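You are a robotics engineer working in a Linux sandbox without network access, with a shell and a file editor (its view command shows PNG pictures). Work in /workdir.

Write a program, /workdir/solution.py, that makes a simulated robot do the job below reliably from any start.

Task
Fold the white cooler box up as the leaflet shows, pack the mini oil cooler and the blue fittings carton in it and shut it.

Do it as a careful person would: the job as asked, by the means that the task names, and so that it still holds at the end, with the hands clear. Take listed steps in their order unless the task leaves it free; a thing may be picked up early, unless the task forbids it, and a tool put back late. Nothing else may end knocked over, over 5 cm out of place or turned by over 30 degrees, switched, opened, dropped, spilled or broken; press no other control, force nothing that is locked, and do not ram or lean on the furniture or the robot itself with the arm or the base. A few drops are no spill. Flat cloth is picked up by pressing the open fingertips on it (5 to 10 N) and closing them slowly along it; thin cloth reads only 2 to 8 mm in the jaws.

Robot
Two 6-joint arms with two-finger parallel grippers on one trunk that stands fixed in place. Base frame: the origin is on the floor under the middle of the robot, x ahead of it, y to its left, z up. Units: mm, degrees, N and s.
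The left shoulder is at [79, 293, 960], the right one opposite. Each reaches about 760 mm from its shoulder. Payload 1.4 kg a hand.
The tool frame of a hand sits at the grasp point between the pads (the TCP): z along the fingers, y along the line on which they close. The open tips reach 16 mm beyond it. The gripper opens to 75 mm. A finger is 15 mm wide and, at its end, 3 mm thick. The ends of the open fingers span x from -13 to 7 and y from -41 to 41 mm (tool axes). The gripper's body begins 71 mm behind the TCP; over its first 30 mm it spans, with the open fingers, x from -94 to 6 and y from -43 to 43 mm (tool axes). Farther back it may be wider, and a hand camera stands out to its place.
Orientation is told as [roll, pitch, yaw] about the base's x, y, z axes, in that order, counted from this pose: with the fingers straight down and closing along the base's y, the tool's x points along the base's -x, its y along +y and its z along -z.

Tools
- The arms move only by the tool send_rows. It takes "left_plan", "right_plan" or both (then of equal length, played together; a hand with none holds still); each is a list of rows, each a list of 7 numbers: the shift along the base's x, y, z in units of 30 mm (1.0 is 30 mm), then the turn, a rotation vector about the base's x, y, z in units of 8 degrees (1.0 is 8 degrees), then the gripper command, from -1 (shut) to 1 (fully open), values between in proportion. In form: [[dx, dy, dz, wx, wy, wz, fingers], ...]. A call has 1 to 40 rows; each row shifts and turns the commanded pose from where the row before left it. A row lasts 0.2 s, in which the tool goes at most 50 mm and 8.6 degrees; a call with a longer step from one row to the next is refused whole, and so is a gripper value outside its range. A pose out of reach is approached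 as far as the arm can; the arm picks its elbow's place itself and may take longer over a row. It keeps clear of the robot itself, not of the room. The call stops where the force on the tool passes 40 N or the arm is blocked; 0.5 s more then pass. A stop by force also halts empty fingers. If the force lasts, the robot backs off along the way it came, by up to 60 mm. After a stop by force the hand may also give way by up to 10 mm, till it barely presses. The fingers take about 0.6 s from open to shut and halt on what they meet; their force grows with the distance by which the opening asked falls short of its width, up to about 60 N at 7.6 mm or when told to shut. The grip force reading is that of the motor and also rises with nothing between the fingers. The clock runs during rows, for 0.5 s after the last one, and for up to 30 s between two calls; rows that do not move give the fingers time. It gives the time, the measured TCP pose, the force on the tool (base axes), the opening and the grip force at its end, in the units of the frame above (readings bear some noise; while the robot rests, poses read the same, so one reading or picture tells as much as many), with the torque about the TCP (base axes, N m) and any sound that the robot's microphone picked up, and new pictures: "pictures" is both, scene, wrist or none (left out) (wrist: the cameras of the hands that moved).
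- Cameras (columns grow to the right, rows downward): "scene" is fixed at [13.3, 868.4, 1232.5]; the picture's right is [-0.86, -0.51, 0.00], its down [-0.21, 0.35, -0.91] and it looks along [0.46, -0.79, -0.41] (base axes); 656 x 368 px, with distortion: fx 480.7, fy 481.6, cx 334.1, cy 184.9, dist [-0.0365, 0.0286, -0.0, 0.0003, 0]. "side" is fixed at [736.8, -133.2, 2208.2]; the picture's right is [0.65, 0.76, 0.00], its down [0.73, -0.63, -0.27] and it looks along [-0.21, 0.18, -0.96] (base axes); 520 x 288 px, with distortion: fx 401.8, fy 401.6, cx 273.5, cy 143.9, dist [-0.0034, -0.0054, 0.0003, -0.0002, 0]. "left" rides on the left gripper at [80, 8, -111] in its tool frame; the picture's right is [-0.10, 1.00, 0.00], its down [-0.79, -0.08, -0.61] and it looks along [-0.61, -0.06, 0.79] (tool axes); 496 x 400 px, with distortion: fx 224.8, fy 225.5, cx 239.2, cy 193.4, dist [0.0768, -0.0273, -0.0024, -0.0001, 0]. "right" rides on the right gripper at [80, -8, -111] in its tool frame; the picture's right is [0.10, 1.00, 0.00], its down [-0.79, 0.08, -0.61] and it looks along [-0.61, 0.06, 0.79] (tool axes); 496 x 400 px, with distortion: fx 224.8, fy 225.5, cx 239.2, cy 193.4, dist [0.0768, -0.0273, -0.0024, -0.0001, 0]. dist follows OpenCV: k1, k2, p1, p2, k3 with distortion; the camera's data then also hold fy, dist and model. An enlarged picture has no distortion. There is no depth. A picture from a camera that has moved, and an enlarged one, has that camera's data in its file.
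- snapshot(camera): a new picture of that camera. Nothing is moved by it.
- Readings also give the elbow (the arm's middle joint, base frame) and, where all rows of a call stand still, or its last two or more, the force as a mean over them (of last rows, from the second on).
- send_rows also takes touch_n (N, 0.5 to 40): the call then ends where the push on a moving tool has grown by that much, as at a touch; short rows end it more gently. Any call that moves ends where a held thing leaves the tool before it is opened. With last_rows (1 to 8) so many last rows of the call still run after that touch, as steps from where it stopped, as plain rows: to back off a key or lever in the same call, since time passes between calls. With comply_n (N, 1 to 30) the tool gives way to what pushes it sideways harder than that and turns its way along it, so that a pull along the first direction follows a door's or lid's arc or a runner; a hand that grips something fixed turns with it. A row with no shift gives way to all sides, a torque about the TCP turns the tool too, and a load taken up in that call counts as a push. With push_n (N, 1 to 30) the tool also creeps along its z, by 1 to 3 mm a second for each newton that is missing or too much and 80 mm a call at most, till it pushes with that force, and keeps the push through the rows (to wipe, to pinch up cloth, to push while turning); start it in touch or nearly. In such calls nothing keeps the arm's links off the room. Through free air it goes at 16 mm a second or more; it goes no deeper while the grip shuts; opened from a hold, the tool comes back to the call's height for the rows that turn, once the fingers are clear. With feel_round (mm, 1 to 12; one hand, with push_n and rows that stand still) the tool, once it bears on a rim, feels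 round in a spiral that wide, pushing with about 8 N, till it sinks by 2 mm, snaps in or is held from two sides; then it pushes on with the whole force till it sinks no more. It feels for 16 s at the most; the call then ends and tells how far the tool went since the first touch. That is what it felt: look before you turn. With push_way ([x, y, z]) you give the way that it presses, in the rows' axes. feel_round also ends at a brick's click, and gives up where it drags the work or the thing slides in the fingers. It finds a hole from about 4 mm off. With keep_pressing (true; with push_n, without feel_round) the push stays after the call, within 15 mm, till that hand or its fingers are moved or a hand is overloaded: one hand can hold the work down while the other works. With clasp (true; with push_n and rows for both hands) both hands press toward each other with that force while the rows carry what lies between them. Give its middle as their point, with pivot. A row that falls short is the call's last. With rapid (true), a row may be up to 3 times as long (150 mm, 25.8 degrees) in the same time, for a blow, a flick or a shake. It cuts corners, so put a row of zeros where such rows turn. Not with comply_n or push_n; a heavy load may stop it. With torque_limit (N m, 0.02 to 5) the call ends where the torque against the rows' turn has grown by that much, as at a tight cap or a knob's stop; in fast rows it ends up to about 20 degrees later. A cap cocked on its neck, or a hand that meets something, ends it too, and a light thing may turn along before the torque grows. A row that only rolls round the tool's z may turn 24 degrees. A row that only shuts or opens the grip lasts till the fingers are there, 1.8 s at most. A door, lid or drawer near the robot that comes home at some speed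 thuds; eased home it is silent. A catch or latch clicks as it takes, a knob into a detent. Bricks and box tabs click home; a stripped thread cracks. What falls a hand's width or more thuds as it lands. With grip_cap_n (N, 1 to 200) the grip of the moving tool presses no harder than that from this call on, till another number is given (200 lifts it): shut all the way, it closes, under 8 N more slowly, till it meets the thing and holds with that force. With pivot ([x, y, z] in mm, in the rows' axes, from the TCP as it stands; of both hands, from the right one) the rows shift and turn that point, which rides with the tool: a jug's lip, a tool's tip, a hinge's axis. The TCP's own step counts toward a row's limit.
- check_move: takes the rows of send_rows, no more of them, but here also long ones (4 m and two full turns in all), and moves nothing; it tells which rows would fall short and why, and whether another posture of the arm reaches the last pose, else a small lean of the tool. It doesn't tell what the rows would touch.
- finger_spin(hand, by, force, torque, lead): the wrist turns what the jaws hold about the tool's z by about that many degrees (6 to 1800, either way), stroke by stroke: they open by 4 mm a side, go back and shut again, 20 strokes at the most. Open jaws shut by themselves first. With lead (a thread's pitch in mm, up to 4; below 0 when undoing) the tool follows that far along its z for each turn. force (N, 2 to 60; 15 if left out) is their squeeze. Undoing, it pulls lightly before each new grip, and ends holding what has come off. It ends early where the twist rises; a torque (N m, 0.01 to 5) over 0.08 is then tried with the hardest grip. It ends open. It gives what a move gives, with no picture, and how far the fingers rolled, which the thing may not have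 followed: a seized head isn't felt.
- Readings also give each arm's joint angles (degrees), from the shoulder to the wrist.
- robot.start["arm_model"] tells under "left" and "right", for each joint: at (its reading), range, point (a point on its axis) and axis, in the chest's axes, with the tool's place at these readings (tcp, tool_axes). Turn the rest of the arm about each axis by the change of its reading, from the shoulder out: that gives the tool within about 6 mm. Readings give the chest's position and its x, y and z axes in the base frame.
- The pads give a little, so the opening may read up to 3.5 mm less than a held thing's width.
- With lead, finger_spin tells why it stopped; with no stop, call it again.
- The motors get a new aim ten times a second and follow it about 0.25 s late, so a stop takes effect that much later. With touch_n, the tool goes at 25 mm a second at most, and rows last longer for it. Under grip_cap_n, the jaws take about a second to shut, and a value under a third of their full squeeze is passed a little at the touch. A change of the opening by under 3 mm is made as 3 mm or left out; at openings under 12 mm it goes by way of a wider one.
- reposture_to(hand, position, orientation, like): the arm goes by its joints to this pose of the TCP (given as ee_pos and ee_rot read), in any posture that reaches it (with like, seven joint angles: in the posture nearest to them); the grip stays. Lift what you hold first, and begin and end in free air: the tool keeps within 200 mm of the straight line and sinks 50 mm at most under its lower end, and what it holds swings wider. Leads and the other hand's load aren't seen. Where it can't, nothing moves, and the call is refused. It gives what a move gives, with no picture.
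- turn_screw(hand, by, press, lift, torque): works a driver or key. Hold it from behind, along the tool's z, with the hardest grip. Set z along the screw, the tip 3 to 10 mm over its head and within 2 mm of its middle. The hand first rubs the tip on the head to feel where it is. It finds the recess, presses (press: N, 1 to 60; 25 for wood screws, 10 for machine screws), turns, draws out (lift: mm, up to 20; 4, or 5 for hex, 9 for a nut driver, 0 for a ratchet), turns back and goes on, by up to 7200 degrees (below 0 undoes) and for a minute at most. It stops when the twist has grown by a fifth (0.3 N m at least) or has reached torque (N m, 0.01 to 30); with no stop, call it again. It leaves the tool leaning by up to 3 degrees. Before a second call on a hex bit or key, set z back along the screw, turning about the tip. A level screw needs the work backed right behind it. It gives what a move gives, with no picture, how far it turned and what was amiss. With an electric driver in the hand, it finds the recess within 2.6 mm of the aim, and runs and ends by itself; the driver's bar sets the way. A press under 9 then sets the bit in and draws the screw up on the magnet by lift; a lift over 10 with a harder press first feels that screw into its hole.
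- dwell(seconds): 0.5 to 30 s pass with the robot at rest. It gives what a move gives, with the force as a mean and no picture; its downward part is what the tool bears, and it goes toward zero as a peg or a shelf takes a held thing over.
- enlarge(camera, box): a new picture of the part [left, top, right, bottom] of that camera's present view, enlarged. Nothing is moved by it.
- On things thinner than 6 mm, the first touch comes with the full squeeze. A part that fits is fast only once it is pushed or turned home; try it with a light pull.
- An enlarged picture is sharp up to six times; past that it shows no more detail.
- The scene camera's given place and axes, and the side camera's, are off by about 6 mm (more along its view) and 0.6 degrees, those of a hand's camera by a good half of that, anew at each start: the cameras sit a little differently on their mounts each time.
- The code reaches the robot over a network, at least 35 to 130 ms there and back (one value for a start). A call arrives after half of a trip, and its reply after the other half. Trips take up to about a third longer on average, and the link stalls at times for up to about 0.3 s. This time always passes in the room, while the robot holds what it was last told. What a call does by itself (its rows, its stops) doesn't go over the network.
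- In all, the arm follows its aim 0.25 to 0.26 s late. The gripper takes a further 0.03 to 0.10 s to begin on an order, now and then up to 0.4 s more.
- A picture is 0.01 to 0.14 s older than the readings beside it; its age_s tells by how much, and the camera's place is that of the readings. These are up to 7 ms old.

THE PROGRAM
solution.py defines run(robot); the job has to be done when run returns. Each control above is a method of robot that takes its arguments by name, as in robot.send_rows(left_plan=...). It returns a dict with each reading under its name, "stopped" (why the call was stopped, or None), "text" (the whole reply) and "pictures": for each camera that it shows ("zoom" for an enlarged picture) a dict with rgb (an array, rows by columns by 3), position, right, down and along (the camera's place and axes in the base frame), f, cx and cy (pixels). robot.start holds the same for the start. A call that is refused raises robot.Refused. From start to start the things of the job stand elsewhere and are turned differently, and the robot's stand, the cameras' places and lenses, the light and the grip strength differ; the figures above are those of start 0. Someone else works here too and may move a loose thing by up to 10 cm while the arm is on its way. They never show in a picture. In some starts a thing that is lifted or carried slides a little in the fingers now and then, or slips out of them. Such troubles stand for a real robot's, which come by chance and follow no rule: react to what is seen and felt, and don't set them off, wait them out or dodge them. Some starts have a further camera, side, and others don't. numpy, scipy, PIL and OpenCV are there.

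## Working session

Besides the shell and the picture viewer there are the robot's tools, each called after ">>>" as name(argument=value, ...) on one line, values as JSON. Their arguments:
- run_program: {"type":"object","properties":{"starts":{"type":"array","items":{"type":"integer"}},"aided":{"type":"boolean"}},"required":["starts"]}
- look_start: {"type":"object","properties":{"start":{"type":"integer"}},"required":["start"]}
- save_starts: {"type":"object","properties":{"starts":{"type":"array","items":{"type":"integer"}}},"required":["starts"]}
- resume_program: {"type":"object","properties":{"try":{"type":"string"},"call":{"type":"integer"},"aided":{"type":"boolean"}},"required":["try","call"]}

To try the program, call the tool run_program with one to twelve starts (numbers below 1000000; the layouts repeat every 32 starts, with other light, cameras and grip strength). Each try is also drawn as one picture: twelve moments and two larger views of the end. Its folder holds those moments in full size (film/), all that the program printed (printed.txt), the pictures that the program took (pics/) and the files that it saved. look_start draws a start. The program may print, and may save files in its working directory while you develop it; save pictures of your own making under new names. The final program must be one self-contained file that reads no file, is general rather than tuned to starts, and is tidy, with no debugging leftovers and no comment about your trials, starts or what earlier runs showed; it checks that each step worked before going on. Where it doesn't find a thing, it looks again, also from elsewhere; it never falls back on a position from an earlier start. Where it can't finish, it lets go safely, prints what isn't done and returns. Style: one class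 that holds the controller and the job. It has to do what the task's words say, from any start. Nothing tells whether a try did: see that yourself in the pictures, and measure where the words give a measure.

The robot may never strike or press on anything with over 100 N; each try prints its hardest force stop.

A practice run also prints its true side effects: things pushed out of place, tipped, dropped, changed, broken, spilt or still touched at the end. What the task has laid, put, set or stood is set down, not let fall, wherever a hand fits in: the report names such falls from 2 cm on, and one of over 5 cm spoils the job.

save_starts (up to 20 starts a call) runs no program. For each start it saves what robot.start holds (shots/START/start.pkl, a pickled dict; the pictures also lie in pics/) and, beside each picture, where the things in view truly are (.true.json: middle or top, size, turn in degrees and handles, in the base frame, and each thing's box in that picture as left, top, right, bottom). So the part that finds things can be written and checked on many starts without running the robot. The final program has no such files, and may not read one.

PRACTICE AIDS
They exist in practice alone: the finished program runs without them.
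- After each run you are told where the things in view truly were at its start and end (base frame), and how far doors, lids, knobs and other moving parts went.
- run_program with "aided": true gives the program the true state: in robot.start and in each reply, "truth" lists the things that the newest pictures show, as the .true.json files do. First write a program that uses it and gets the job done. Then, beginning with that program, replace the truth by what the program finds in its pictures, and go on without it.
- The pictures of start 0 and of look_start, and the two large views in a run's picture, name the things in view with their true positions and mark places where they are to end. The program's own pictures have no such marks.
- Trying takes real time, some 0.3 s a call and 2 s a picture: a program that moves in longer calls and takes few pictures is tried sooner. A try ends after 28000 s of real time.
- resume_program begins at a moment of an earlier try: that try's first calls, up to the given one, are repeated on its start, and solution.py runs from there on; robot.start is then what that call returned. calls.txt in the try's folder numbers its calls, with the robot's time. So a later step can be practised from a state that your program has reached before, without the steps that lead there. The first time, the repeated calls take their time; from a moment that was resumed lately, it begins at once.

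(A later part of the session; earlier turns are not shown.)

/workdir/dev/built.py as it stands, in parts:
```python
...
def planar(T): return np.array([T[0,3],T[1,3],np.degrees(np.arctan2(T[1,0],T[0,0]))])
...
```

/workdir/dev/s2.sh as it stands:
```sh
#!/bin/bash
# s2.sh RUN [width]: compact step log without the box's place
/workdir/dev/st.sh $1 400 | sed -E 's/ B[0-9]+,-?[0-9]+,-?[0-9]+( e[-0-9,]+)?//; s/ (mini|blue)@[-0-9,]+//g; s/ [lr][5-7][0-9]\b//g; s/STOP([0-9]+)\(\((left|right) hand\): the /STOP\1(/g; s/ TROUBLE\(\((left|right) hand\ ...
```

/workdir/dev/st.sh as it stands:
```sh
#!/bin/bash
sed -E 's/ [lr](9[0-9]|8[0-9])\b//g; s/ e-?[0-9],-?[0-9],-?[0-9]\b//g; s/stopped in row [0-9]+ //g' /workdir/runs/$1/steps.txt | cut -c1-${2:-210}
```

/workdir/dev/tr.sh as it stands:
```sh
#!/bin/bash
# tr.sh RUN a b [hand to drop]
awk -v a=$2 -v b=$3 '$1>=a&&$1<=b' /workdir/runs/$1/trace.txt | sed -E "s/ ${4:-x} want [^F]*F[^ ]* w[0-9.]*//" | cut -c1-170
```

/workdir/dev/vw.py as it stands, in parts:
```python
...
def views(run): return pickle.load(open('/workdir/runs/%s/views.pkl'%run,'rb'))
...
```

>>> run_program(starts=[35,40,44,17], aided=true)

```text
start 35: the program ran to its end; ended at 992 s after 628 calls; force stops 0; side effects: none; picture: runs/085_start35/film.png
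truly, at the start (base frame, mm): white cooler box middle [465.0, 88.0, 741.0], turned -75.0 degrees; mini oil cooler middle [471.0, -151.0, 753.0], turned 165.0 degrees; white cooler box inside top [466.0, 88.0, 743.0], turned -75.0 degrees; blue fittings carton middle [305.0, -159.0, 753.0], turned -102.0 degrees; white cooler box right front ear middle [402.0, -48.0, 741.0], turned to -0.0 degrees (shut 90.0, open 0.0); folded blue t-shirt middle [482.0, 566.0, 769.0], turned -89.0 degrees; folded blue t-shirt middle [490.0, 557.0, 749.0], turned -91.0 degrees; white cooler box inner wall middle [324.0, 49.0, 741.0], turned to 0.0 degrees (shut 90.0, open 0.0); white cooler box wall top middle [349.0, 56.0, 741.0], turned to -0.0 degrees (shut 90.0, open 0.0); white cooler box front wall middle [374.0, 63.0, 741.0], turned to -0.0 degrees (shut 90.0, open 0.0); white cooler box right side middle [495.0, -22.0, 741.0], turned to 0.0 degrees (shut 90.0, open 0.0); white cooler box left front ear middle [341.0, 172.0, 741.0], turned to -0.0 degrees (shut 90.0, open 0.0); white cooler box left side middle [434.0, 198.0, 741.0], turned to 0.0 degrees (shut 90.0, open 0.0); white cooler box left back ear middle [525.0, 222.0, 741.0], turned to 0.0 degrees (shut 90.0, open 0.0); white cooler box right back ear middle [585.0, 3.0, 741.0], turned to 0.0 degrees (shut 90.0, open 0.0)
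truly, at the end (base frame, mm): white cooler box middle [413.0, 44.0, 741.0], turned 9.0 degrees; mini oil cooler middle [410.0, 74.0, 756.0], turned -171.0 degrees; white cooler box inside top [413.0, 46.0, 743.0], turned 9.0 degrees; blue fittings carton middle [400.0, 17.0, 756.0], turned -170.0 degrees; white cooler box left back ear middle [337.0, 101.0, 764.0], turned to 89.4 degrees (shut 90.0, open 0.0); white cooler box back wall middle [402.0, 116.0, 764.0], turned to 87.4 degrees (shut 90.0, open 0.0); white cooler box lid middle [412.0, 51.0, 783.0], turned to 95.4 degrees (shut 90.0, open 0.0); white cooler box left lid wing middle [329.0, 35.0, 766.0], turned to 96.2 degrees (shut 90.0, open 0.0); white cooler box left side middle [323.0, 29.0, 764.0], turned to 89.7 degrees (shut 90.0, open 0.0); white cooler box left front ear middle [362.0, -34.0, 764.0], turned to 89.6 degrees (shut 90.0, open 0.0); white cooler box right back ear middle [468.0, 122.0, 764.0], turned to 89.4 degrees (shut 90.0, open 0.0); white cooler box wall top middle [424.0, -24.0, 786.0], turned to 91.5 degrees (shut 90.0, open 0.0); white cooler box front wall middle [425.0, -27.0, 764.0], turned to 89.4 degrees (shut 90.0, open 0.0); white cooler box inner wall middle [424.0, -20.0, 764.0], turned to 88.0 degrees (shut 90.0, open 0.0); white cooler box lid flap middle [423.0, -16.0, 762.0], turned to 83.6 degrees (shut 90.0, open 0.0); white cooler box right lid wing middle [497.0, 62.0, 766.0], turned to 95.0 degrees (shut 90.0, open 0.0)
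truly, parts that move: white cooler box right front ear turns from 90 (shut) to 0 (open) degrees: -0 at the start, -23.6 to 149.3 on the way, 89.6 at the end; white cooler box inner wall turns from 90 (shut) to 0 (open) degrees: 0 at the start, 0 to 108.2 on the way, 88 at the end; white cooler box wall top turns from 90 (shut) to 0 (open) degrees: -0 at the start, -0 to 98.4 on the way, 91.5 at the end; white cooler box front wall turns from 90 (shut) to 0 (open) degrees: -0 at the start, -0.2 to 90.6 on the way, 89.4 at the end; white cooler box right side turns from 90 (shut) to 0 (open) degrees: 0 at the start, 0 to 146.3 on the way, 89.7 at the end; white cooler box left front ear turns from 90 (shut) to 0 (open) degrees: -0 at the start, -18.2 to 151.3 on the way, 89.6 at the end; white cooler box left side turns from 90 (shut) to 0 (open) degrees: 0 at the start, 0 to 144.2 on the way, 89.7 at the end; white cooler box left back ear turns from 90 (shut) to 0 (open) degrees: 0 at the start, -18.6 to 151.8 on the way, 89.4 at the end
 DONE t978 real 1701

start 40: the program ran to its end; ended at 1100 s after 697 calls; force stops 0; side effects: none; picture: runs/085_start40/film.png
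truly, at the start (base frame, mm): white cooler box middle [404.0, 26.0, 741.0], turned -110.0 degrees; mini oil cooler middle [570.0, -300.0, 753.0], turned -175.0 degrees; white cooler box inside top [406.0, 26.0, 743.0], turned -110.0 degrees; blue fittings carton middle [412.0, -202.0, 753.0], turned 175.0 degrees; folded blue t-shirt middle [432.0, 516.0, 769.0], turned -89.0 degrees; folded blue t-shirt middle [440.0, 507.0, 749.0], turned -91.0 degrees; white cooler box left front ear middle [353.0, 166.0, 741.0], turned to -0.0 degrees (shut 90.0, open 0.0); white cooler box left side middle [444.0, 133.0, 741.0], turned to 0.0 degrees (shut 90.0, open 0.0); white cooler box inner wall middle [268.0, 76.0, 741.0], turned to 0.0 degrees (shut 90.0, open 0.0); white cooler box wall top middle [292.0, 67.0, 741.0], turned to -0.0 degrees (shut 90.0, open 0.0); white cooler box front wall middle [316.0, 59.0, 741.0], turned to -0.0 degrees (shut 90.0, open 0.0)
truly, at the end (base frame, mm): white cooler box middle [409.0, 51.0, 741.0], turned 10.0 degrees; mini oil cooler middle [400.0, 77.0, 756.0], turned -170.0 degrees; white cooler box inside top [409.0, 52.0, 743.0], turned 10.0 degrees; blue fittings carton middle [393.0, 19.0, 756.0], turned -169.0 degrees; white cooler box left back ear middle [332.0, 107.0, 764.0], turned to 89.4 degrees (shut 90.0, open 0.0); white cooler box back wall middle [397.0, 122.0, 764.0], turned to 87.4 degrees (shut 90.0, open 0.0); white cooler box lid middle [408.0, 58.0, 783.0], turned to 95.4 degrees (shut 90.0, open 0.0); white cooler box left lid wing middle [324.0, 41.0, 766.0], turned to 94.2 degrees (shut 90.0, open 0.0); white cooler box left side middle [319.0, 35.0, 764.0], turned to 89.9 degrees (shut 90.0,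 open 0.0); white cooler box left front ear middle [359.0, -27.0, 764.0], turned to 89.6 degrees (shut 90.0, open 0.0); white cooler box right back ear middle [463.0, 129.0, 764.0], turned to 89.4 degrees (shut 90.0, open 0.0); white cooler box wall top middle [421.0, -17.0, 786.0], turned to 94.2 degrees (shut 90.0, open 0.0); white cooler box front wall middle [421.0, -20.0, 764.0], turned to 89.4 degrees (shut 90.0, open 0.0); white cooler box inner wall middle [420.0, -13.0, 764.0], turned to 84.9 degrees (shut 90.0, open 0.0); white cooler box lid flap middle [419.0, -9.0, 762.0], turned to 84.1 degrees (shut 90.0, open 0.0); white cooler box right lid wing middle [493.0, 70.0, 766.0], turned to 93.8 degrees (shut 90.0, open 0.0)
truly, parts that move: white cooler box left front ear turns from 90 (shut) to 0 (open) degrees: -0 at the start, -76.6 to 151.2 on the way, 89.6 at the end; white cooler box left side turns from 90 (shut) to 0 (open) degrees: 0 at the start, -0.1 to 161.9 on the way, 89.9 at the end; white cooler box inner wall turns from 90 (shut) to 0 (open) degrees: 0 at the start, -1.4 to 107.4 on the way, 84.9 at the end; white cooler box wall top turns from 90 (shut) to 0 (open) degrees: -0 at the start, -0 to 98.8 on the way, 94.2 at the end; white cooler box front wall turns from 90 (shut) to 0 (open) degrees: -0 at the start, -0.3 to 90.6 on the way, 89.4 at the end; white cooler box right side turns from 90 (shut) to 0 (open) degrees: 0 at the start, 0 to 147.4 on the way, 89.8 at the end; white cooler box right front ear turns from 90 (shut) to 0 (open) degrees: -0 at the start, -27 to 150.8 on the way, 89.6 at the end; white cooler box right back ear turns from 90 (shut) to 0 (open) degrees: 0 at the start, -27.6 to 144.6 on the way, 89.4 at the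 end
 DONE t1093 real 1887

start 44: the program ran to its end; ended at 920 s after 586 calls; force stops 0; side effects: none; picture: runs/085_start44/film.png
truly, at the start (base frame, mm): white cooler box middle [423.0, 30.0, 741.0], turned 4.0 degrees; mini oil cooler middle [604.0, -92.0, 753.0], turned -137.0 degrees; white cooler box inside top [423.0, 31.0, 743.0], turned 4.0 degrees; blue fittings carton middle [522.0, -220.0, 753.0], turned 86.0 degrees; white cooler box left back ear middle [303.0, 116.0, 741.0], turned to 0.0 degrees (shut 90.0, open 0.0); white cooler box left side middle [309.0, 23.0, 741.0], turned to 0.0 degrees (shut 90.0, open 0.0); white cooler box back wall middle [417.0, 124.0, 741.0], turned to -0.0 degrees (shut 90.0, open 0.0); white cooler box left lid wing middle [308.0, 209.0, 741.0], turned to 0.0 degrees (shut 90.0, open 0.0); white cooler box lid middle [411.0, 213.0, 741.0], turned to 0.0 degrees (shut 90.0, open 0.0); white cooler box left front ear middle [315.0, -74.0, 741.0], turned to -0.0 degrees (shut 90.0, open 0.0); white cooler box front wall middle [429.0, -64.0, 741.0], turned to -0.0 degrees (shut 90.0, open 0.0); white cooler box wall top middle [430.0, -90.0, 741.0], turned to -0.0 degrees (shut 90.0, open 0.0); white cooler box right back ear middle [531.0, 130.0, 741.0], turned to 0.0 degrees (shut 90.0, open 0.0); white cooler box right side middle [537.0, 37.0, 741.0], turned to 0.0 degrees (shut 90.0, open 0.0); white cooler box lid flap middle [406.0, 297.0, 741.0], turned to 0.0 degrees (shut 90.0, open 0.0); white cooler box inner wall middle [432.0, -116.0, 741.0], turned to 0.0 degrees (shut 90.0, open 0.0)
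truly, at the end (base frame, mm): white cooler box middle [417.0, 4.0, 741.0], turned 8.0 degrees; mini oil cooler middle [413.0, 33.0, 756.0], turned -173.0 degrees; white cooler box inside top [417.0, 5.0, 743.0], turned 8.0 degrees; blue fittings carton middle [401.0, -22.0, 756.0], turned -172.0 degrees; white cooler box left back ear middle [342.0, 62.0, 764.0], turned to 89.4 degrees (shut 90.0, open 0.0); white cooler box back wall middle [407.0, 76.0, 764.0], turned to 87.4 degrees (shut 90.0, open 0.0); white cooler box left front ear middle [365.0, -73.0, 764.0], turned to 89.6 degrees (shut 90.0, open 0.0); white cooler box wall top middle [427.0, -64.0, 786.0], turned to 93.5 degrees (shut 90.0, open 0.0); white cooler box lid middle [416.0, 11.0, 783.0], turned to 95.4 degrees (shut 90.0, open 0.0); white cooler box front wall middle [427.0, -67.0, 764.0], turned to 89.4 degrees (shut 90.0, open 0.0); white cooler box inner wall middle [426.0, -60.0, 764.0], turned to 85.6 degrees (shut 90.0, open 0.0); white cooler box left lid wing middle [332.0, -3.0, 766.0], turned to 95.5 degrees (shut 90.0, open 0.0); white cooler box lid flap middle [426.0, -56.0, 762.0], turned to 84.1 degrees (shut 90.0, open 0.0); white cooler box left side middle [327.0, -9.0, 764.0], turned to 89.7 degrees (shut 90.0, open 0.0); white cooler box right front ear middle [489.0, -55.0, 764.0], turned to 89.6 degrees (shut 90.0, open 0.0); white cooler box right side middle [508.0, 17.0, 764.0], turned to 89.7 degrees (shut 90.0, open 0.0)
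truly, parts that move: white cooler box left back ear turns from 90 (shut) to 0 (open) degrees: 0 at the start, -21.6 to 151.5 on the way, 89.4 at the end; white cooler box left side turns from 90 (shut) to 0 (open) degrees: 0 at the start, 0 to 145.4 on the way, 89.7 at the end; white cooler box back wall turns from 90 (shut) to 0 (open) degrees: -0 at the start, -0.3 to 90.6 on the way, 87.4 at the end; white cooler box left lid wing turns from 90 (shut) to 0 (open) degrees: 0 at the start, 0 to 163.3 on the way, 95.5 at the end; white cooler box lid turns from 90 (shut) to 0 (open) degrees: 0 at the start, -0.1 to 95.5 on the way, 95.4 at the end; white cooler box left front ear turns from 90 (shut) to 0 (open) degrees: -0 at the start, -21.2 to 151.5 on the way, 89.6 at the end; white cooler box front wall turns from 90 (shut) to 0 (open) degrees: -0 at the start, -0.3 to 90.6 on the way, 89.4 at the end; white cooler box wall top turns from 90 (shut) to 0 (open) degrees: -0 at the start, -0.1 to 98.3 on the way, 93.5 at the end
 DONE t912 real 1570

start 17: the program ran to its end; ended at 1007 s after 657 calls; force stops 0; side effects: none; picture: runs/085_start17/film.png
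truly, at the start (base frame, mm): white cooler box middle [469.0, 152.0, 741.0], turned -56.0 degrees; mini oil cooler middle [601.0, -51.0, 753.0], turned -41.0 degrees; white cooler box inside top [470.0, 153.0, 743.0], turned -56.0 degrees; blue fittings carton middle [453.0, -112.0, 753.0], turned -2.0 degrees; white cooler box left front ear middle [325.0, 191.0, 741.0], turned to -0.0 degrees (shut 90.0, open 0.0); white cooler box right front ear middle [454.0, 3.0, 741.0], turned to -0.0 degrees (shut 90.0, open 0.0); white cooler box inner wall middle [349.0, 70.0, 741.0], turned to 0.0 degrees (shut 90.0, open 0.0); white cooler box wall top middle [370.0, 84.0, 741.0], turned to -0.0 degrees (shut 90.0, open 0.0); white cooler box front wall middle [391.0, 99.0, 741.0], turned to -0.0 degrees (shut 90.0, open 0.0); white cooler box left side middle [405.0, 246.0, 741.0], turned to 0.0 degrees (shut 90.0, open 0.0); white cooler box left back ear middle [482.0, 299.0, 741.0], turned to 0.0 degrees (shut 90.0, open 0.0); white cooler box right side middle [534.0, 58.0, 741.0], turned to 0.0 degrees (shut 90.0, open 0.0); white cooler box back wall middle [547.0, 205.0, 741.0], turned to -0.0 degrees (shut 90.0, open 0.0); white cooler box left lid wing middle [564.0, 343.0, 741.0], turned to 0.0 degrees (shut 90.0, open 0.0); white cooler box right back ear middle [611.0, 111.0, 741.0], turned to 0.0 degrees (shut 90.0, open 0.0); white cooler box lid middle [620.0, 256.0, 741.0], turned to 0.0 degrees (shut 90.0, open 0.0)
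truly, at the end (base frame, mm): white cooler box middle [409.0, 7.0, 741.0], turned 11.0 degrees; mini oil cooler middle [403.0, 32.0, 756.0], turned -170.0 degrees; white cooler box inside top [408.0, 9.0, 743.0], turned 11.0 degrees; blue fittings carton middle [396.0, -24.0, 756.0], turned 11.0 degrees; white cooler box left front ear middle [359.0, -72.0, 764.0], turned to 89.6 degrees (shut 90.0, open 0.0); white cooler box left back ear middle [331.0, 62.0, 764.0], turned to 89.4 degrees (shut 90.0, open 0.0); white cooler box wall top middle [421.0, -60.0, 786.0], turned to 92.3 degrees (shut 90.0, open 0.0); white cooler box back wall middle [395.0, 78.0, 764.0], turned to 87.4 degrees (shut 90.0, open 0.0); white cooler box front wall middle [422.0, -64.0, 764.0], turned to 89.4 degrees (shut 90.0, open 0.0); white cooler box inner wall middle [421.0, -57.0, 764.0], turned to 86.8 degrees (shut 90.0, open 0.0); white cooler box lid middle [407.0, 14.0, 783.0], turned to 95.5 degrees (shut 90.0, open 0.0); white cooler box lid flap middle [420.0, -52.0, 762.0], turned to 84.1 degrees (shut 90.0, open 0.0); white cooler box left side middle [319.0, -10.0, 764.0], turned to 89.7 degrees (shut 90.0, open 0.0); white cooler box left lid wing middle [322.0, -5.0, 766.0], turned to 89.0 degrees (shut 90.0, open 0.0); white cooler box right back ear middle [461.0, 87.0, 764.0], turned to 89.4 degrees (shut 90.0, open 0.0); white cooler box right front ear middle [483.0, -48.0, 764.0], turned to 89.6 degrees (shut 90.0, open 0.0)
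truly, parts that move: white cooler box left front ear turns from 90 (shut) to 0 (open) degrees: -0 at the start, -21.4 to 152 on the way, 89.6 at the end; white cooler box right front ear turns from 90 (shut) to 0 (open) degrees: -0 at the start, -14.4 to 151.7 on the way, 89.6 at the end; white cooler box inner wall turns from 90 (shut) to 0 (open) degrees: 0 at the start, 0 to 109.5 on the way, 86.8 at the end; white cooler box wall top turns from 90 (shut) to 0 (open) degrees: -0 at the start, -0 to 97.8 on the way, 92.3 at the end; white cooler box front wall turns from 90 (shut) to 0 (open) degrees: -0 at the start, -0.7 to 90.8 on the way, 89.4 at the end; white cooler box left side turns from 90 (shut) to 0 (open) degrees: 0 at the start, 0 to 145.5 on the way, 89.7 at the end; white cooler box left back ear turns from 90 (shut) to 0 (open) degrees: 0 at the start, -21.8 to 151.7 on the way, 89.4 at the end; white cooler box right side turns from 90 (shut) to 0 (open) degrees: 0 at the start, 0 to 143 on the way, 89.7 at the end
 DONE t999 real 1722
```

```bash
cd /workdir; for r in 35 40 44 17; do echo == $r; dev/s2.sh 085_start$r 3000; done
```

```text
== 35
 ffl1 ffr1 edges 240,-295 [16 t14]
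 >380,215,-105 >365,150,-90 >365,150,-90 slid to 365,150,-90 [25 t37]
 nipLS:L(0,0,-1,50) LS26+0 [39 t59]
 turnLS:L(0,12,-1,15) LF-7-4? LS86-2 LB-8-3? [53 t105]
 >380,215,-105 carry:L(LS,20,0,-1) [66 t126]
 nipRS:L(0,0,1,50) RS26-1 [80 t150]
 turnRS:L(0,-12,1,15) RF-11-0? RS87-2 RB-11+0 [97 t199]
 >352,35,9 shiftmin:R(0,-1,0,24) [115 t228]
 shiftblu:R(0,-1,0,24) r0! r0! [133 t255]
 carry:R(RS,20,30,-1) [147 t279]
 earRF:R(0,1,0,152) RF86-0 [167 t322]
 earLF:R(0,-1,28,152) LF88-0 [187 t359]
 earLB:R(0,-1,0,152) r43! LB88+1 [207 t402]
 earRB:L(0,1,0,152) RB85+0 [227 t442]
 nipWT:R(26,-7,1,42) WT11-4 [242 t466]
 hoistWT:R(0,0,1,15,75) FW35+2 [260 t497]
 roll:R(20,0,-1) HEARD(click, click) DECIDE(90,79,100) IW100-0 WT78-0 FW90+1 [294 t547]
 seat:L(0,0,-1) IW88+0 WT91-0 [303 t565]
 shiftmin:R(12,-1,0,24) r0! mini!12 TROUBLE(things have moved) r0! [309 t571]
 shiftmin:R(12,-1,0,24) r0! e20,1,6 TROUBLE(things have moved) r0! [315 t578]
 shiftmin:R(12,-1,0,24) r0! TROUBLE(things have moved) r0! [321 t585]
 shiftmin:R(12,-1,0,24) r0! r0! [337 t606]
 shiftblu:R(0,-1,0,24) r47 r24! [353 t627]
 >528,70,54 carry:L(RS,-25,-30,1) [365 t644]
 nipRW:L(0,0,-1,50) RW27+0 [380 t667]
 turnRW:L(0,12,-1,28) RW87+0 [398 t698]
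 turnRW:L(0,0,-1,15) RW97+2 [414 t726]
 nipLW:L(0,0,1,50) LW26-0 [427 t746]
 turnLW:L(-20,0,1,28) LW98+0 [442 t775]
 nipTK:L(0,0,-1,34) TK16-17 [453 t794]
 nipTK:L(30,0,1,42) TK32-4 [466 t818]
 turnTK:L(0,-12,-1,28) TK53-3 [482 t844]
 >410,50,10 carry:R(LS,20,0,-1) [497 t866]
 [498 t866]
 liftTK:L(35,15,-1,0.72) BW26+0 TK47+4 [519 t905]
 [521 t905]
 push:L(0,0,-90,32) tuck:R(0,12,-1) stop:L(0,0,-1) DECIDE(88,95,86) RB89-4 BW87+0 LID95-0 TK84+2 [568 t978]
 DONE
== 40
 ffl1 ffr1 edges 200,-355 [16 t15]
 >355,-10,-62 >375,90,-102 >375,90,-102 slid to 375,90,-102 [25 t34]
 nipLS:L(48,0,-1,50) STOP34(held thing left) LS21+2 [36 t52]
 turnLS:L(0,12,-1,15) LF-43+32? LS95-2 LB-43+32? [53 t102]
 >380,215,-105 carry:L(LS,20,0,-1) LF-43+32? LS94-6 [63 t120]
 nipRS:L(0,0,1,50) LF-43+32? LS94-6 RS26+0 [76 t142]
 turnRS:L(0,-22,1,15) LF-41+30? RS88+2 RF-13+2? RB-13+2? [90 t190]
 >360,10,8 carry:R(RS,20,15,-1) LF-41+30? [104 t219]
 earRF:R(0,1,0,152) LF-41+30? RF87-0 [124 t259]
 earLF:R(0,-1,28,152) TROUBLE(things have moved) [129 t272]
 earLF:R(24,1,0,70) LF36+0 LS84-0 [151 t326]
 earLF:R(0,-1,0,152) LF88-1 LS90-0 [170 t358]
 earLB:R(12,-1,0,152) NOTALLOWED earLB:R(0,-1,0,152) NOTALLOWED earLB:R(12,-1,28,152) SHORT189(row 3 (row 3: the arm would meet the robot's body; short by 3.0 mm and 0.0 degrees)) TROUBLE(a row fell short) [193 t398]
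 earLB:R(0,-1,28,152) NOTALLOWED earLB:R(12,-1,28,152) SHORT210(row 3 (row 3: the arm would meet the robot's body; short by 4.0 mm and 0.0 degrees)) TROUBLE(a row fell short) [214 t433]
 earLB:L(0,1,0,70) LB36+0 [231 t476]
 earLB:L(0,-1,0,152) LB87-0 [252 t519]
 earRB:L(0,1,0,152) l29 RB84-0 [272 t558]
 nipWT:R(26,0,1,42) IW-1+6 WT12-6 [285 t579]
 >352,35,9 shiftblu:R(0,-1,0,24) [301 t601]
 carry:L(LS,20,0,1) [316 t619]
 nipWT:R(26,-7,1,42) LF90-1 LS92-1 IW-1+7 WT18-7 [329 t639]
 hoistWT:R(22,0,1,15,75) IW1+8 WT20-8 FW38+1 [350 t673]
 roll:R(20,0,-1) HEARD(click, click) DECIDE(90,79,100) IW100+0 WT79-0 FW90+0 [382 t717]
 seat:L(0,0,-1) IW84+4 WT95-4 [391 t734]
 shiftmin:R(12,-1,0,24) r0! r0! [411 t759]
 shiftblu:R(0,-1,0,24) r0! r0! [427 t779]
 >528,70,54 carry:L(RS,20,-15,1) [442 t799]
 nipRW:L(0,0,-1,50) RW26+0 [455 t818]
 turnRW:L(0,12,-1,28) RW96-0 [470 t847]
 nipLW:L(0,0,1,50) LW27-2 [483 t868]
 turnLW:L(0,0,1,28) STOP495(held thing left ) l0! LW96+0 [500 t899]
 nipTK:L(0,0,-1,34) TK17-18 [513 t922]
 nipTK:L(30,0,-1,34) TK28-4 [526 t943]
 turnTK:L(30,0,-1,28) TK53-0 [542 t965]
 >410,50,10 carry:L(LS,-25,-15,1) [554 t986]
 [555 t986]
 liftTK:L(0,15,-1,0.72) BW26-0 TK46-1 [574 t1019]
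 [576 t1019]
 push:L(0,0,-90,32) tuck:R(0,12,-1) stop:L(0,0,-1) DECIDE(89,93,86) RB89-4 BW87+1 LID95+1 TK84+2 [626 t1093]
 DONE
== 44
 ffl1 ffr1 edges 235,-295 [16 t15]
 >355,75,-50 >365,150,-90 >355,75,-50 shiftmin:R(36,-1,0,24) [32 t41]
 slid to 382,51,-23 [41 t54]
 slid to 355,75,-50 [50 t67]
 nipRS:R(48,0,1,50) STOP58(held thing lef) RS16+1 [60 t84]
 turnRS:R(0,-22,1,15) RB-13+2? RS88-1 RF-13+2? [78 t135]
 >428,-20,-46 carry:R(RS,20,15,-1) [91 t155]
 nipLS:R(48,0,-1,50) LS26+0 [106 t178]
 turnLS:R(0,22,-1,15) LB-9+0 LS87-1 LF-9-2? [124 t229]
 >360,10,8 carry:L(LS,20,0,1) [137 t254]
 earRF:R(0,1,0,152) RF86-0 [157 t297]
 earLF:R(0,-1,28,152) LF88-0 [179 t342]
 earLB:R(0,-1,0,152)! LB88+0 [196 t383]
 earRB:L(0,1,0,152) RB87+0 [218 t424]
 nipWT:R(26,-7,1,42) WT7+1 IW8-2 [230 t445]
 hoistWT:R(0,0,1,15,75) FW37+1 [246 t473]
 roll:R(20,0,-1) HEARD(click, click) DECIDE(89,79,100) FW90-0 WT79+0 IW100+0 RF90+0 [275 t521]
 seat:L(0,0,-1) WT94-3 IW85+3 [288 t543]
 shiftmin:R(0,-1,0,24) r37! [304 t564]
 shiftblu:R(0,1,180,24) r0! r0! [324 t590]
 >530,0,50 carry:L(RS,20,-30,1) [338 t611]
 nipRW:L(0,0,-1,50) l33 RW26-0 [353 t632]
 turnRW:L(0,22,-1,15) RW88-0 [370 t663]
 nipLW:L(0,0,1,50) LW26-1 [384 t684]
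 turnLW:L(-20,0,1,28) LW97-0 [400 t715]
 nipTK:L(0,0,-1,34) TK16-15 [413 t736]
 nipTK:L(30,0,1,34) TK27-6 [428 t762]
 turnTK:L(30,-12,-1,28) TK52-3 [445 t787]
 >410,10,10 carry:R(LS,20,0,-1) [460 t808]
 [461 t808]
 liftTK:L(0,15,-1,0.72) BW27+0 TK44-1 [478 t839]
 [480 t839]
 push:L(0,0,-90,32) tuck:R(0,12,-1) stop:L(0,0,-1) DECIDE(88,93,86) BW87+0 LID95-0 TK84+2 [530 t912]
 DONE
== 17
 ffl1 ffr0 ffr1 r0! edges 250,-205 [18 t14]
 >355,75,-50 >375,215,-80 >355,75,-50 shiftmin:L(36,-1,180,24) l0! l0! l0! [41 t54]
 shiftmin:R(24,-1,0,24) r0! [63 t84]
 slid to 355,75,-50 [72 t100]
 nipRS:R(48,-7,1,50) RS25-0 [84 t120]
 turnRS:R(0,-12,1,15) RF-1-10? RS85-1 RB-1-10? [102 t169]
 >365,150,-90 carry:L(RS,20,15,-1) RF-1-10? [117 t193]
 nipLS:L(0,0,-1,50) RF-1-10? LS26+0 [131 t215]
 turnLS:L(0,0,-1,15) LF-9-2? RF-1-10? LS87-2 LB-9-2? [146 t263]
 >352,35,9 shiftblu:R(0,-1,0,24) RF-1-10? [166 t294]
 carry:R(RS,20,30,-1) RF-1-10? [181 t319]
 earRF:R(-12,1,0,152) RF87+0 [203 t360]
 earLF:R(-12,-1,28,152) LF87+0 [223 t399]
 earLB:R(0,-1,0,152) r32! LB88+0 [242 t440]
 earRB:L(12,1,0,152) RS81-0 RB77+1 [263 t480]
 earRB:L(0,1,0,152) l48 RS86-0 RB87+0 [281 t515]
 nipWT:R(26,0,1,42) RF83+4 IW4+0 WT10-0 [292 t535]
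 hoistWT:R(22,-37,1,15,88) RF88-1 FW40+1 [310 t569]
 roll:R(20,0,-1) r45! DECIDE(88,80,100) IW102-2 WT77+3 FW90-1 RS90+1 [343 t620]
 seat:L(0,0,-1) [356 t642]
 seat:R(0,0,-1) HEARD(click, click) IW86+2 WT93-2 [368 t655]
 shiftmin:R(24,-1,0,24) r0! r0! [388 t677]
 shiftblu:R(0,-1,0,24) r18! r15! [406 t698]
 >530,0,50 carry:L(RS,20,-30,1) [419 t716]
 nipRW:L(0,0,-1,50) RW26+0 [433 t736]
 turnRW:L(0,12,-1,28) RW88+0 [451 t766]
 nipLW:L(0,0,1,50) LW27-1 [464 t785]
 turnLW:L(-20,0,1,28) LW91+1 [481 t816]
 nipTK:L(0,0,1,34) TK17+1 [494 t838]
 turnTK:L(30,-12,-1,15) TK52-2 [509 t863]
 >410,10,10 carry:R(LS,20,0,-1) [524 t887]
 [525 t887]
 liftTK:L(0,15,-1,0.72) BW26+0 TK44+7 [546 t929]
 [548 t929]
 push:L(0,0,-90,32) tuck:R(0,12,-1) stop:L(0,0,-1) DECIDE(88,95,90) BW87+1 LID96-0 TK84+6 [595 t999]
 DONE
```

View /workdir/runs/085_start40/film.png

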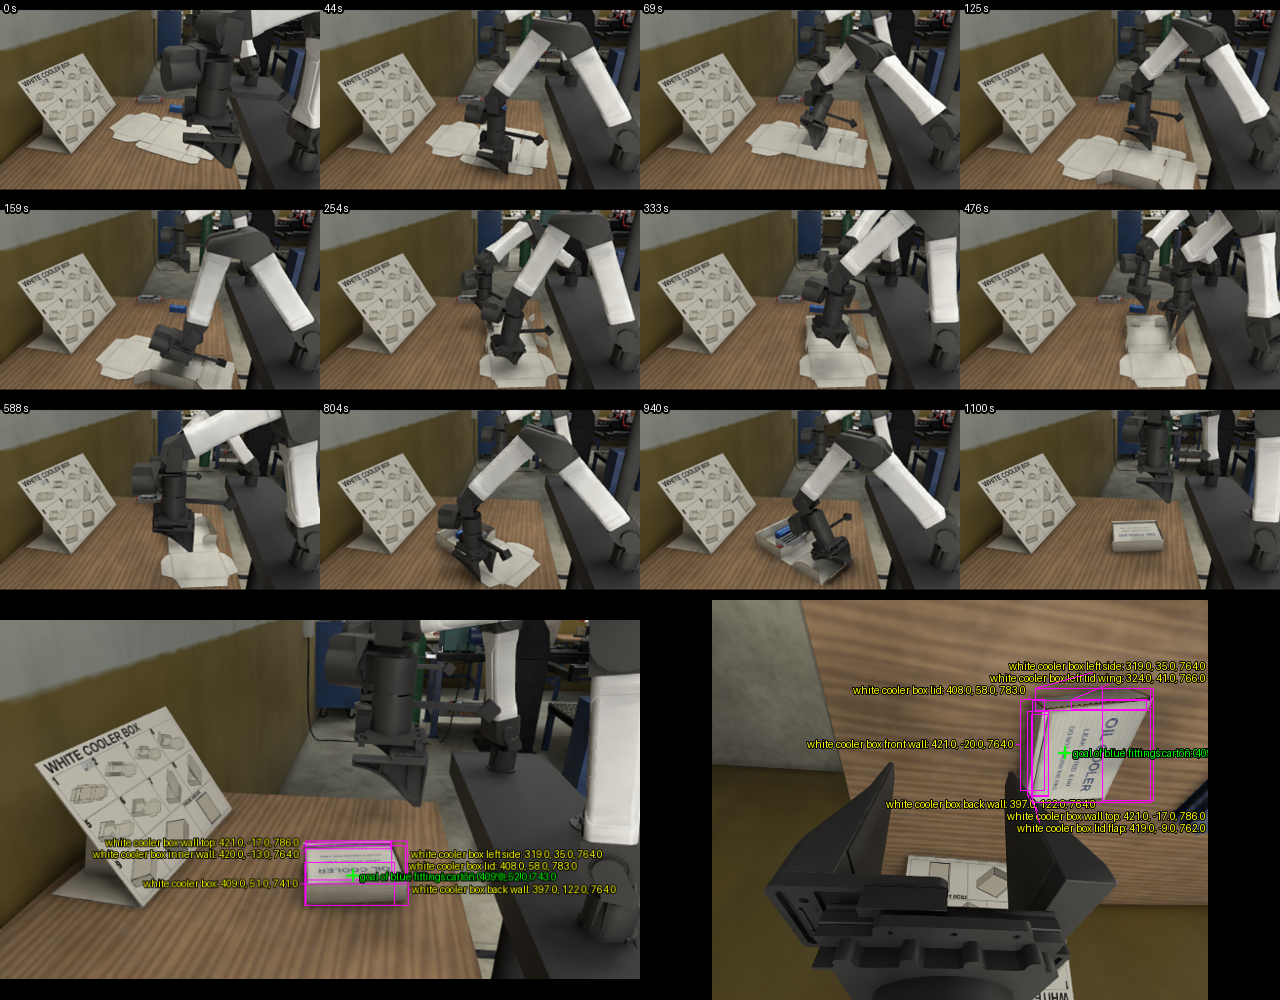

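```bash
cd /workdir; dev/st.sh 085_start35 400 | grep -n -B1 -A1 "shiftmin:R(12" | cut -c1-400; dev/st.sh 085_start40 300 | sed -n 3,5p;  dev/st.sh 085_start40 300 | grep "earLB"; dev/tr.sh 085_start40 36 53 | cut -c1-220
```

```text
18- seat:L(0,0,-1) l79 B350,34,10 IW88+0 WT91-0 [303 t565]
19: shiftmin:R(12,-1,0,24) r0! mini!12 mini@521,-263,753,180,0 TROUBLE(things have moved) r0! r74 B350,34,10 [309 t571]
20: shiftmin:R(12,-1,0,24) r0! mini@549,-267,753,180,0 e20,1,6 TROUBLE(things have moved) r0! B350,34,10 [315 t578]
21: shiftmin:R(12,-1,0,24) r0! mini@549,-267,753,180,0 TROUBLE(things have moved) r0! B350,34,10 [321 t585]
22: shiftmin:R(12,-1,0,24) r0! mini@549,-267,753,180,0 r0! r67 mini@347,61,756,-170,0 B350,34,10 [337 t606]
23- shiftblu:R(0,-1,0,24) r47 blue@310,-253,753,178,0 r24! r62 blue@337,4,756,-170,0 B350,34,10 [353 t627]
 nipLS:L(48,0,-1,50) l56 STOP34((left hand): the held thing left) TROUBLE((left hand): the held ) B384,87,-101 LS21+2 [36 t52]
 turnLS:L(0,12,-1,15) l75 B384,99,-102 LF-43+32? LS95-2 LB-43+32? [53 t102]
 >380,215,-105 carry:L(LS,20,0,-1) l74 B378,213,-105 LF-43+32? LS94-6 [63 t120]
 earLB:R(12,-1,0,152) NOTALLOWED earLB:R(0,-1,0,152) NOTALLOWED earLB:R(12,-1,28,152) r73 SHORT189(row 3 (row 3: the arm would meet the robot's body; short by 3.0 mm and 0.0 degrees)) TROUBLE(a row fell short) B356,9,8 [193 t398]
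 earLB:R(0,-1,28,152) NOTALLOWED earLB:R(12,-1,28,152) l76 SHORT210(row 3 (row 3: the arm would meet the robot's body; short by 4.0 mm and 0.0 degrees)) TROUBLE(a row fell short) B356,9,8 [214 t433]
 earLB:L(0,1,0,70) B356,9,8 LB36+0 [231 t476]
 earLB:L(0,-1,0,152) B356,9,8 LB87-0 [252 t519]
37 t57 l want -133,-0,68 at -123,6,57 F-0,2,-0 w22.0 r want 399,69,158 at 400,70,159 F0,-1,-0 w0.0 |  B384,87,-101 t0
39 t59 l want -134,-0,26 at -126,2,25 F1,-1,-1 w22.0 | LS16 B384,86,-101 t0
40 t60 l want -134,-0,26 at -131,-1,20 F1,-1,-0 w22.0 |  B384,86,-101 t0
41 t60 l want -134,-0,26 at -134,-0,22 F-0,-0,0 w22.0 |  B384,86,-101 t0
43 t62 l want -134,-0,23 at -135,1,21 F-0,1,0 w22.0 |  B384,86,-101 t0
44 t63 l want -134,-0,23 at -134,0,22 F-0,0,1 w22.0 |  B384,86,-101 t0
45 t64 l want -118,0,9 at -119,-1,11 F2,0,-2 w21.9 |  B384,86,-101 t0
46 t69 l want -72,0,18 at -66,5,23 F1,1,-5 w2.1 | LF-2 LS137 LB-2 B387,83,-102 t0
47 t70 l want -69,0,13 at -60,4,15 F0,3,-28 w2.7 | LF-10 LS143 LB-10 B387,83,-102 t0
49 t98 l want -73,0,19 at -80,-1,21 F0,-2,-3 w2.7 | LF-43 LS138 LB-43 B384,100,-102 t0
50 t100 l want -91,0,26 at -99,-1,32 F1,-0,-7 w2.7 | LS95 B384,100,-102 t0
51 t101 l want -91,0,56 at -92,3,57 F0,0,1 w19.8 |  B384,99,-102 t0
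52 t102 l want -91,0,70 at -92,4,70 F-0,1,1 w19.8 |  B384,99,-102 t0
```

```bash
cd /workdir; dev/tr.sh 085_start35 303 325 l | cut -c1-220; grep -n "mini\|@" dev/dv.py | head -20; python3 - <<'E'
import sys; sys.path.insert(0,'/workdir/dev')
from vw import *
for r in views('085_start35'):
    if 300<=r['n']<=326: print(r['n'],r['name'],r['search'],{k[:4]:np.round(planar(T),1).tolist() for k,T in r['goods'].items()})
E
```

```text
304 t568 r want 72,-308,71 at 71,-310,72 F2,0,0 w72.2 |  B350,34,10 t0
307 t571 r want -72,-199,239 at -69,-196,241 F1,1,0 w74.9 |  B350,34,10 t0
310 t575 r want 115,-316,71 at 114,-319,68 F-0,-0,-1 w72.2 |  B350,34,10 t0
313 t578 r want -72,-199,239 at -70,-200,241 F-2,-0,-1 w74.9 |  B350,34,10 t0
316 t582 r want 126,-328,71 at 124,-328,73 F2,-1,-1 w72.2 |  B350,34,10 t0
319 t585 r want -72,-200,239 at -69,-200,236 F-2,-0,-1 w74.9 |  B350,34,10 t0
322 t589 r want 143,-330,71 at 146,-330,70 F-2,-1,-1 w72.2 |  B350,34,10 t0
324 t590 r want 146,-330,44 at 146,-330,44 F1,-0,-1 w72.2 |  B350,34,10 t0
30:                z=((B-B.mean(0))@[1,1j]*np.conj((A-A.mean(0))@[1,1j])).sum(); z/=abs(z); o=B.mean(0)@[1,1j]-z*(A.mean(0)@[1,1j]); s.tb=np.array([o.real,o.imag,np.degrees(np.angle(z))])
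41:            s.trace.append('%d t%.0f '%(s.n,r['time'])+' '.join('%s want %s at %s F%s w%.1f'%(h[0],fmt(at(inv(s.box)@s.key[h].T,s.key[h].contact)),fmt(at(inv(s.box)@s.true_pose(h),s.key[h].contact)),fmt(-B[:3,:3]@r[h+'_wrist_force']),r[h+'_width']) for h in HANDS if h+'_plan' in k)
80:            g=s.tg[name]; e=planar(inv(lying(g[0],g[1],g[3]))@lying(*s.tb)@inv(s.box)@s.goods[name]); e[2]=(e[2]+90)%180-90; s.say('%s@%s e%s'%(name[:4],fmt(g),fmt(e)))
111:                T=fk(h,q); was=s.commanded[h]; s.commanded[h]=T; P[h+'_plan']=[(np.r_[(T[:3,3]-was[:3,3])/30/n,rotvec(T[:3,:3]@was[:3,:3].T)/8/n,1]).tolist()]*n
303 left (120, 40) {'mini': [476.0, -251.0, 1.7], 'blue': [311.0, -251.0, 0.0]}
305 right (0, 0) {'mini': [476.0, -251.0, 1.7], 'blue': [311.0, -251.0, 0.0]}
306 right (120, 40) {'mini': [520.0, -250.0, 1.7], 'blue': [311.0, -251.0, 0.0]}
309 left (120, 40) {'mini': [520.0, -250.0, 1.7], 'blue': [311.0, -251.0, 0.0]}
309 right (120, 40) {'mini': [520.0, -250.0, 1.7], 'blue': [311.0, -251.0, 0.0]}
311 right (0, 0) {'mini': [520.0, -250.0, 1.7], 'blue': [311.0, -251.0, 0.0]}
312 right (120, 40) {'mini': [533.0, -259.0, 6.7], 'blue': [311.0, -251.0, 0.0]}
315 left (120, 40) {'mini': [533.0, -259.0, 6.7], 'blue': [311.0, -251.0, 0.0]}
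315 right (120, 40) {'mini': [533.0, -259.0, 6.7], 'blue': [311.0, -251.0, 0.0]}
317 right (0, 0) {'mini': [533.0, -259.0, 6.7], 'blue': [311.0, -251.0, 0.0]}
318 right (120, 40) {'mini': [550.0, -258.0, 0.0], 'blue': [311.0, -251.0, 0.0]}
321 left (120, 40) {'mini': [550.0, -258.0, 0.0], 'blue': [311.0, -251.0, 0.0]}
321 right (120, 40) {'mini': [550.0, -258.0, 0.0], 'blue': [311.0, -251.0, 0.0]}
323 right (0, 0) {'mini': [550.0, -258.0, 0.0], 'blue': [311.0, -251.0, 0.0]}
325 right (0, 0) {'mini': [553.0, -257.0, 0.8], 'blue': [311.0, -251.0, 0.0]}
```

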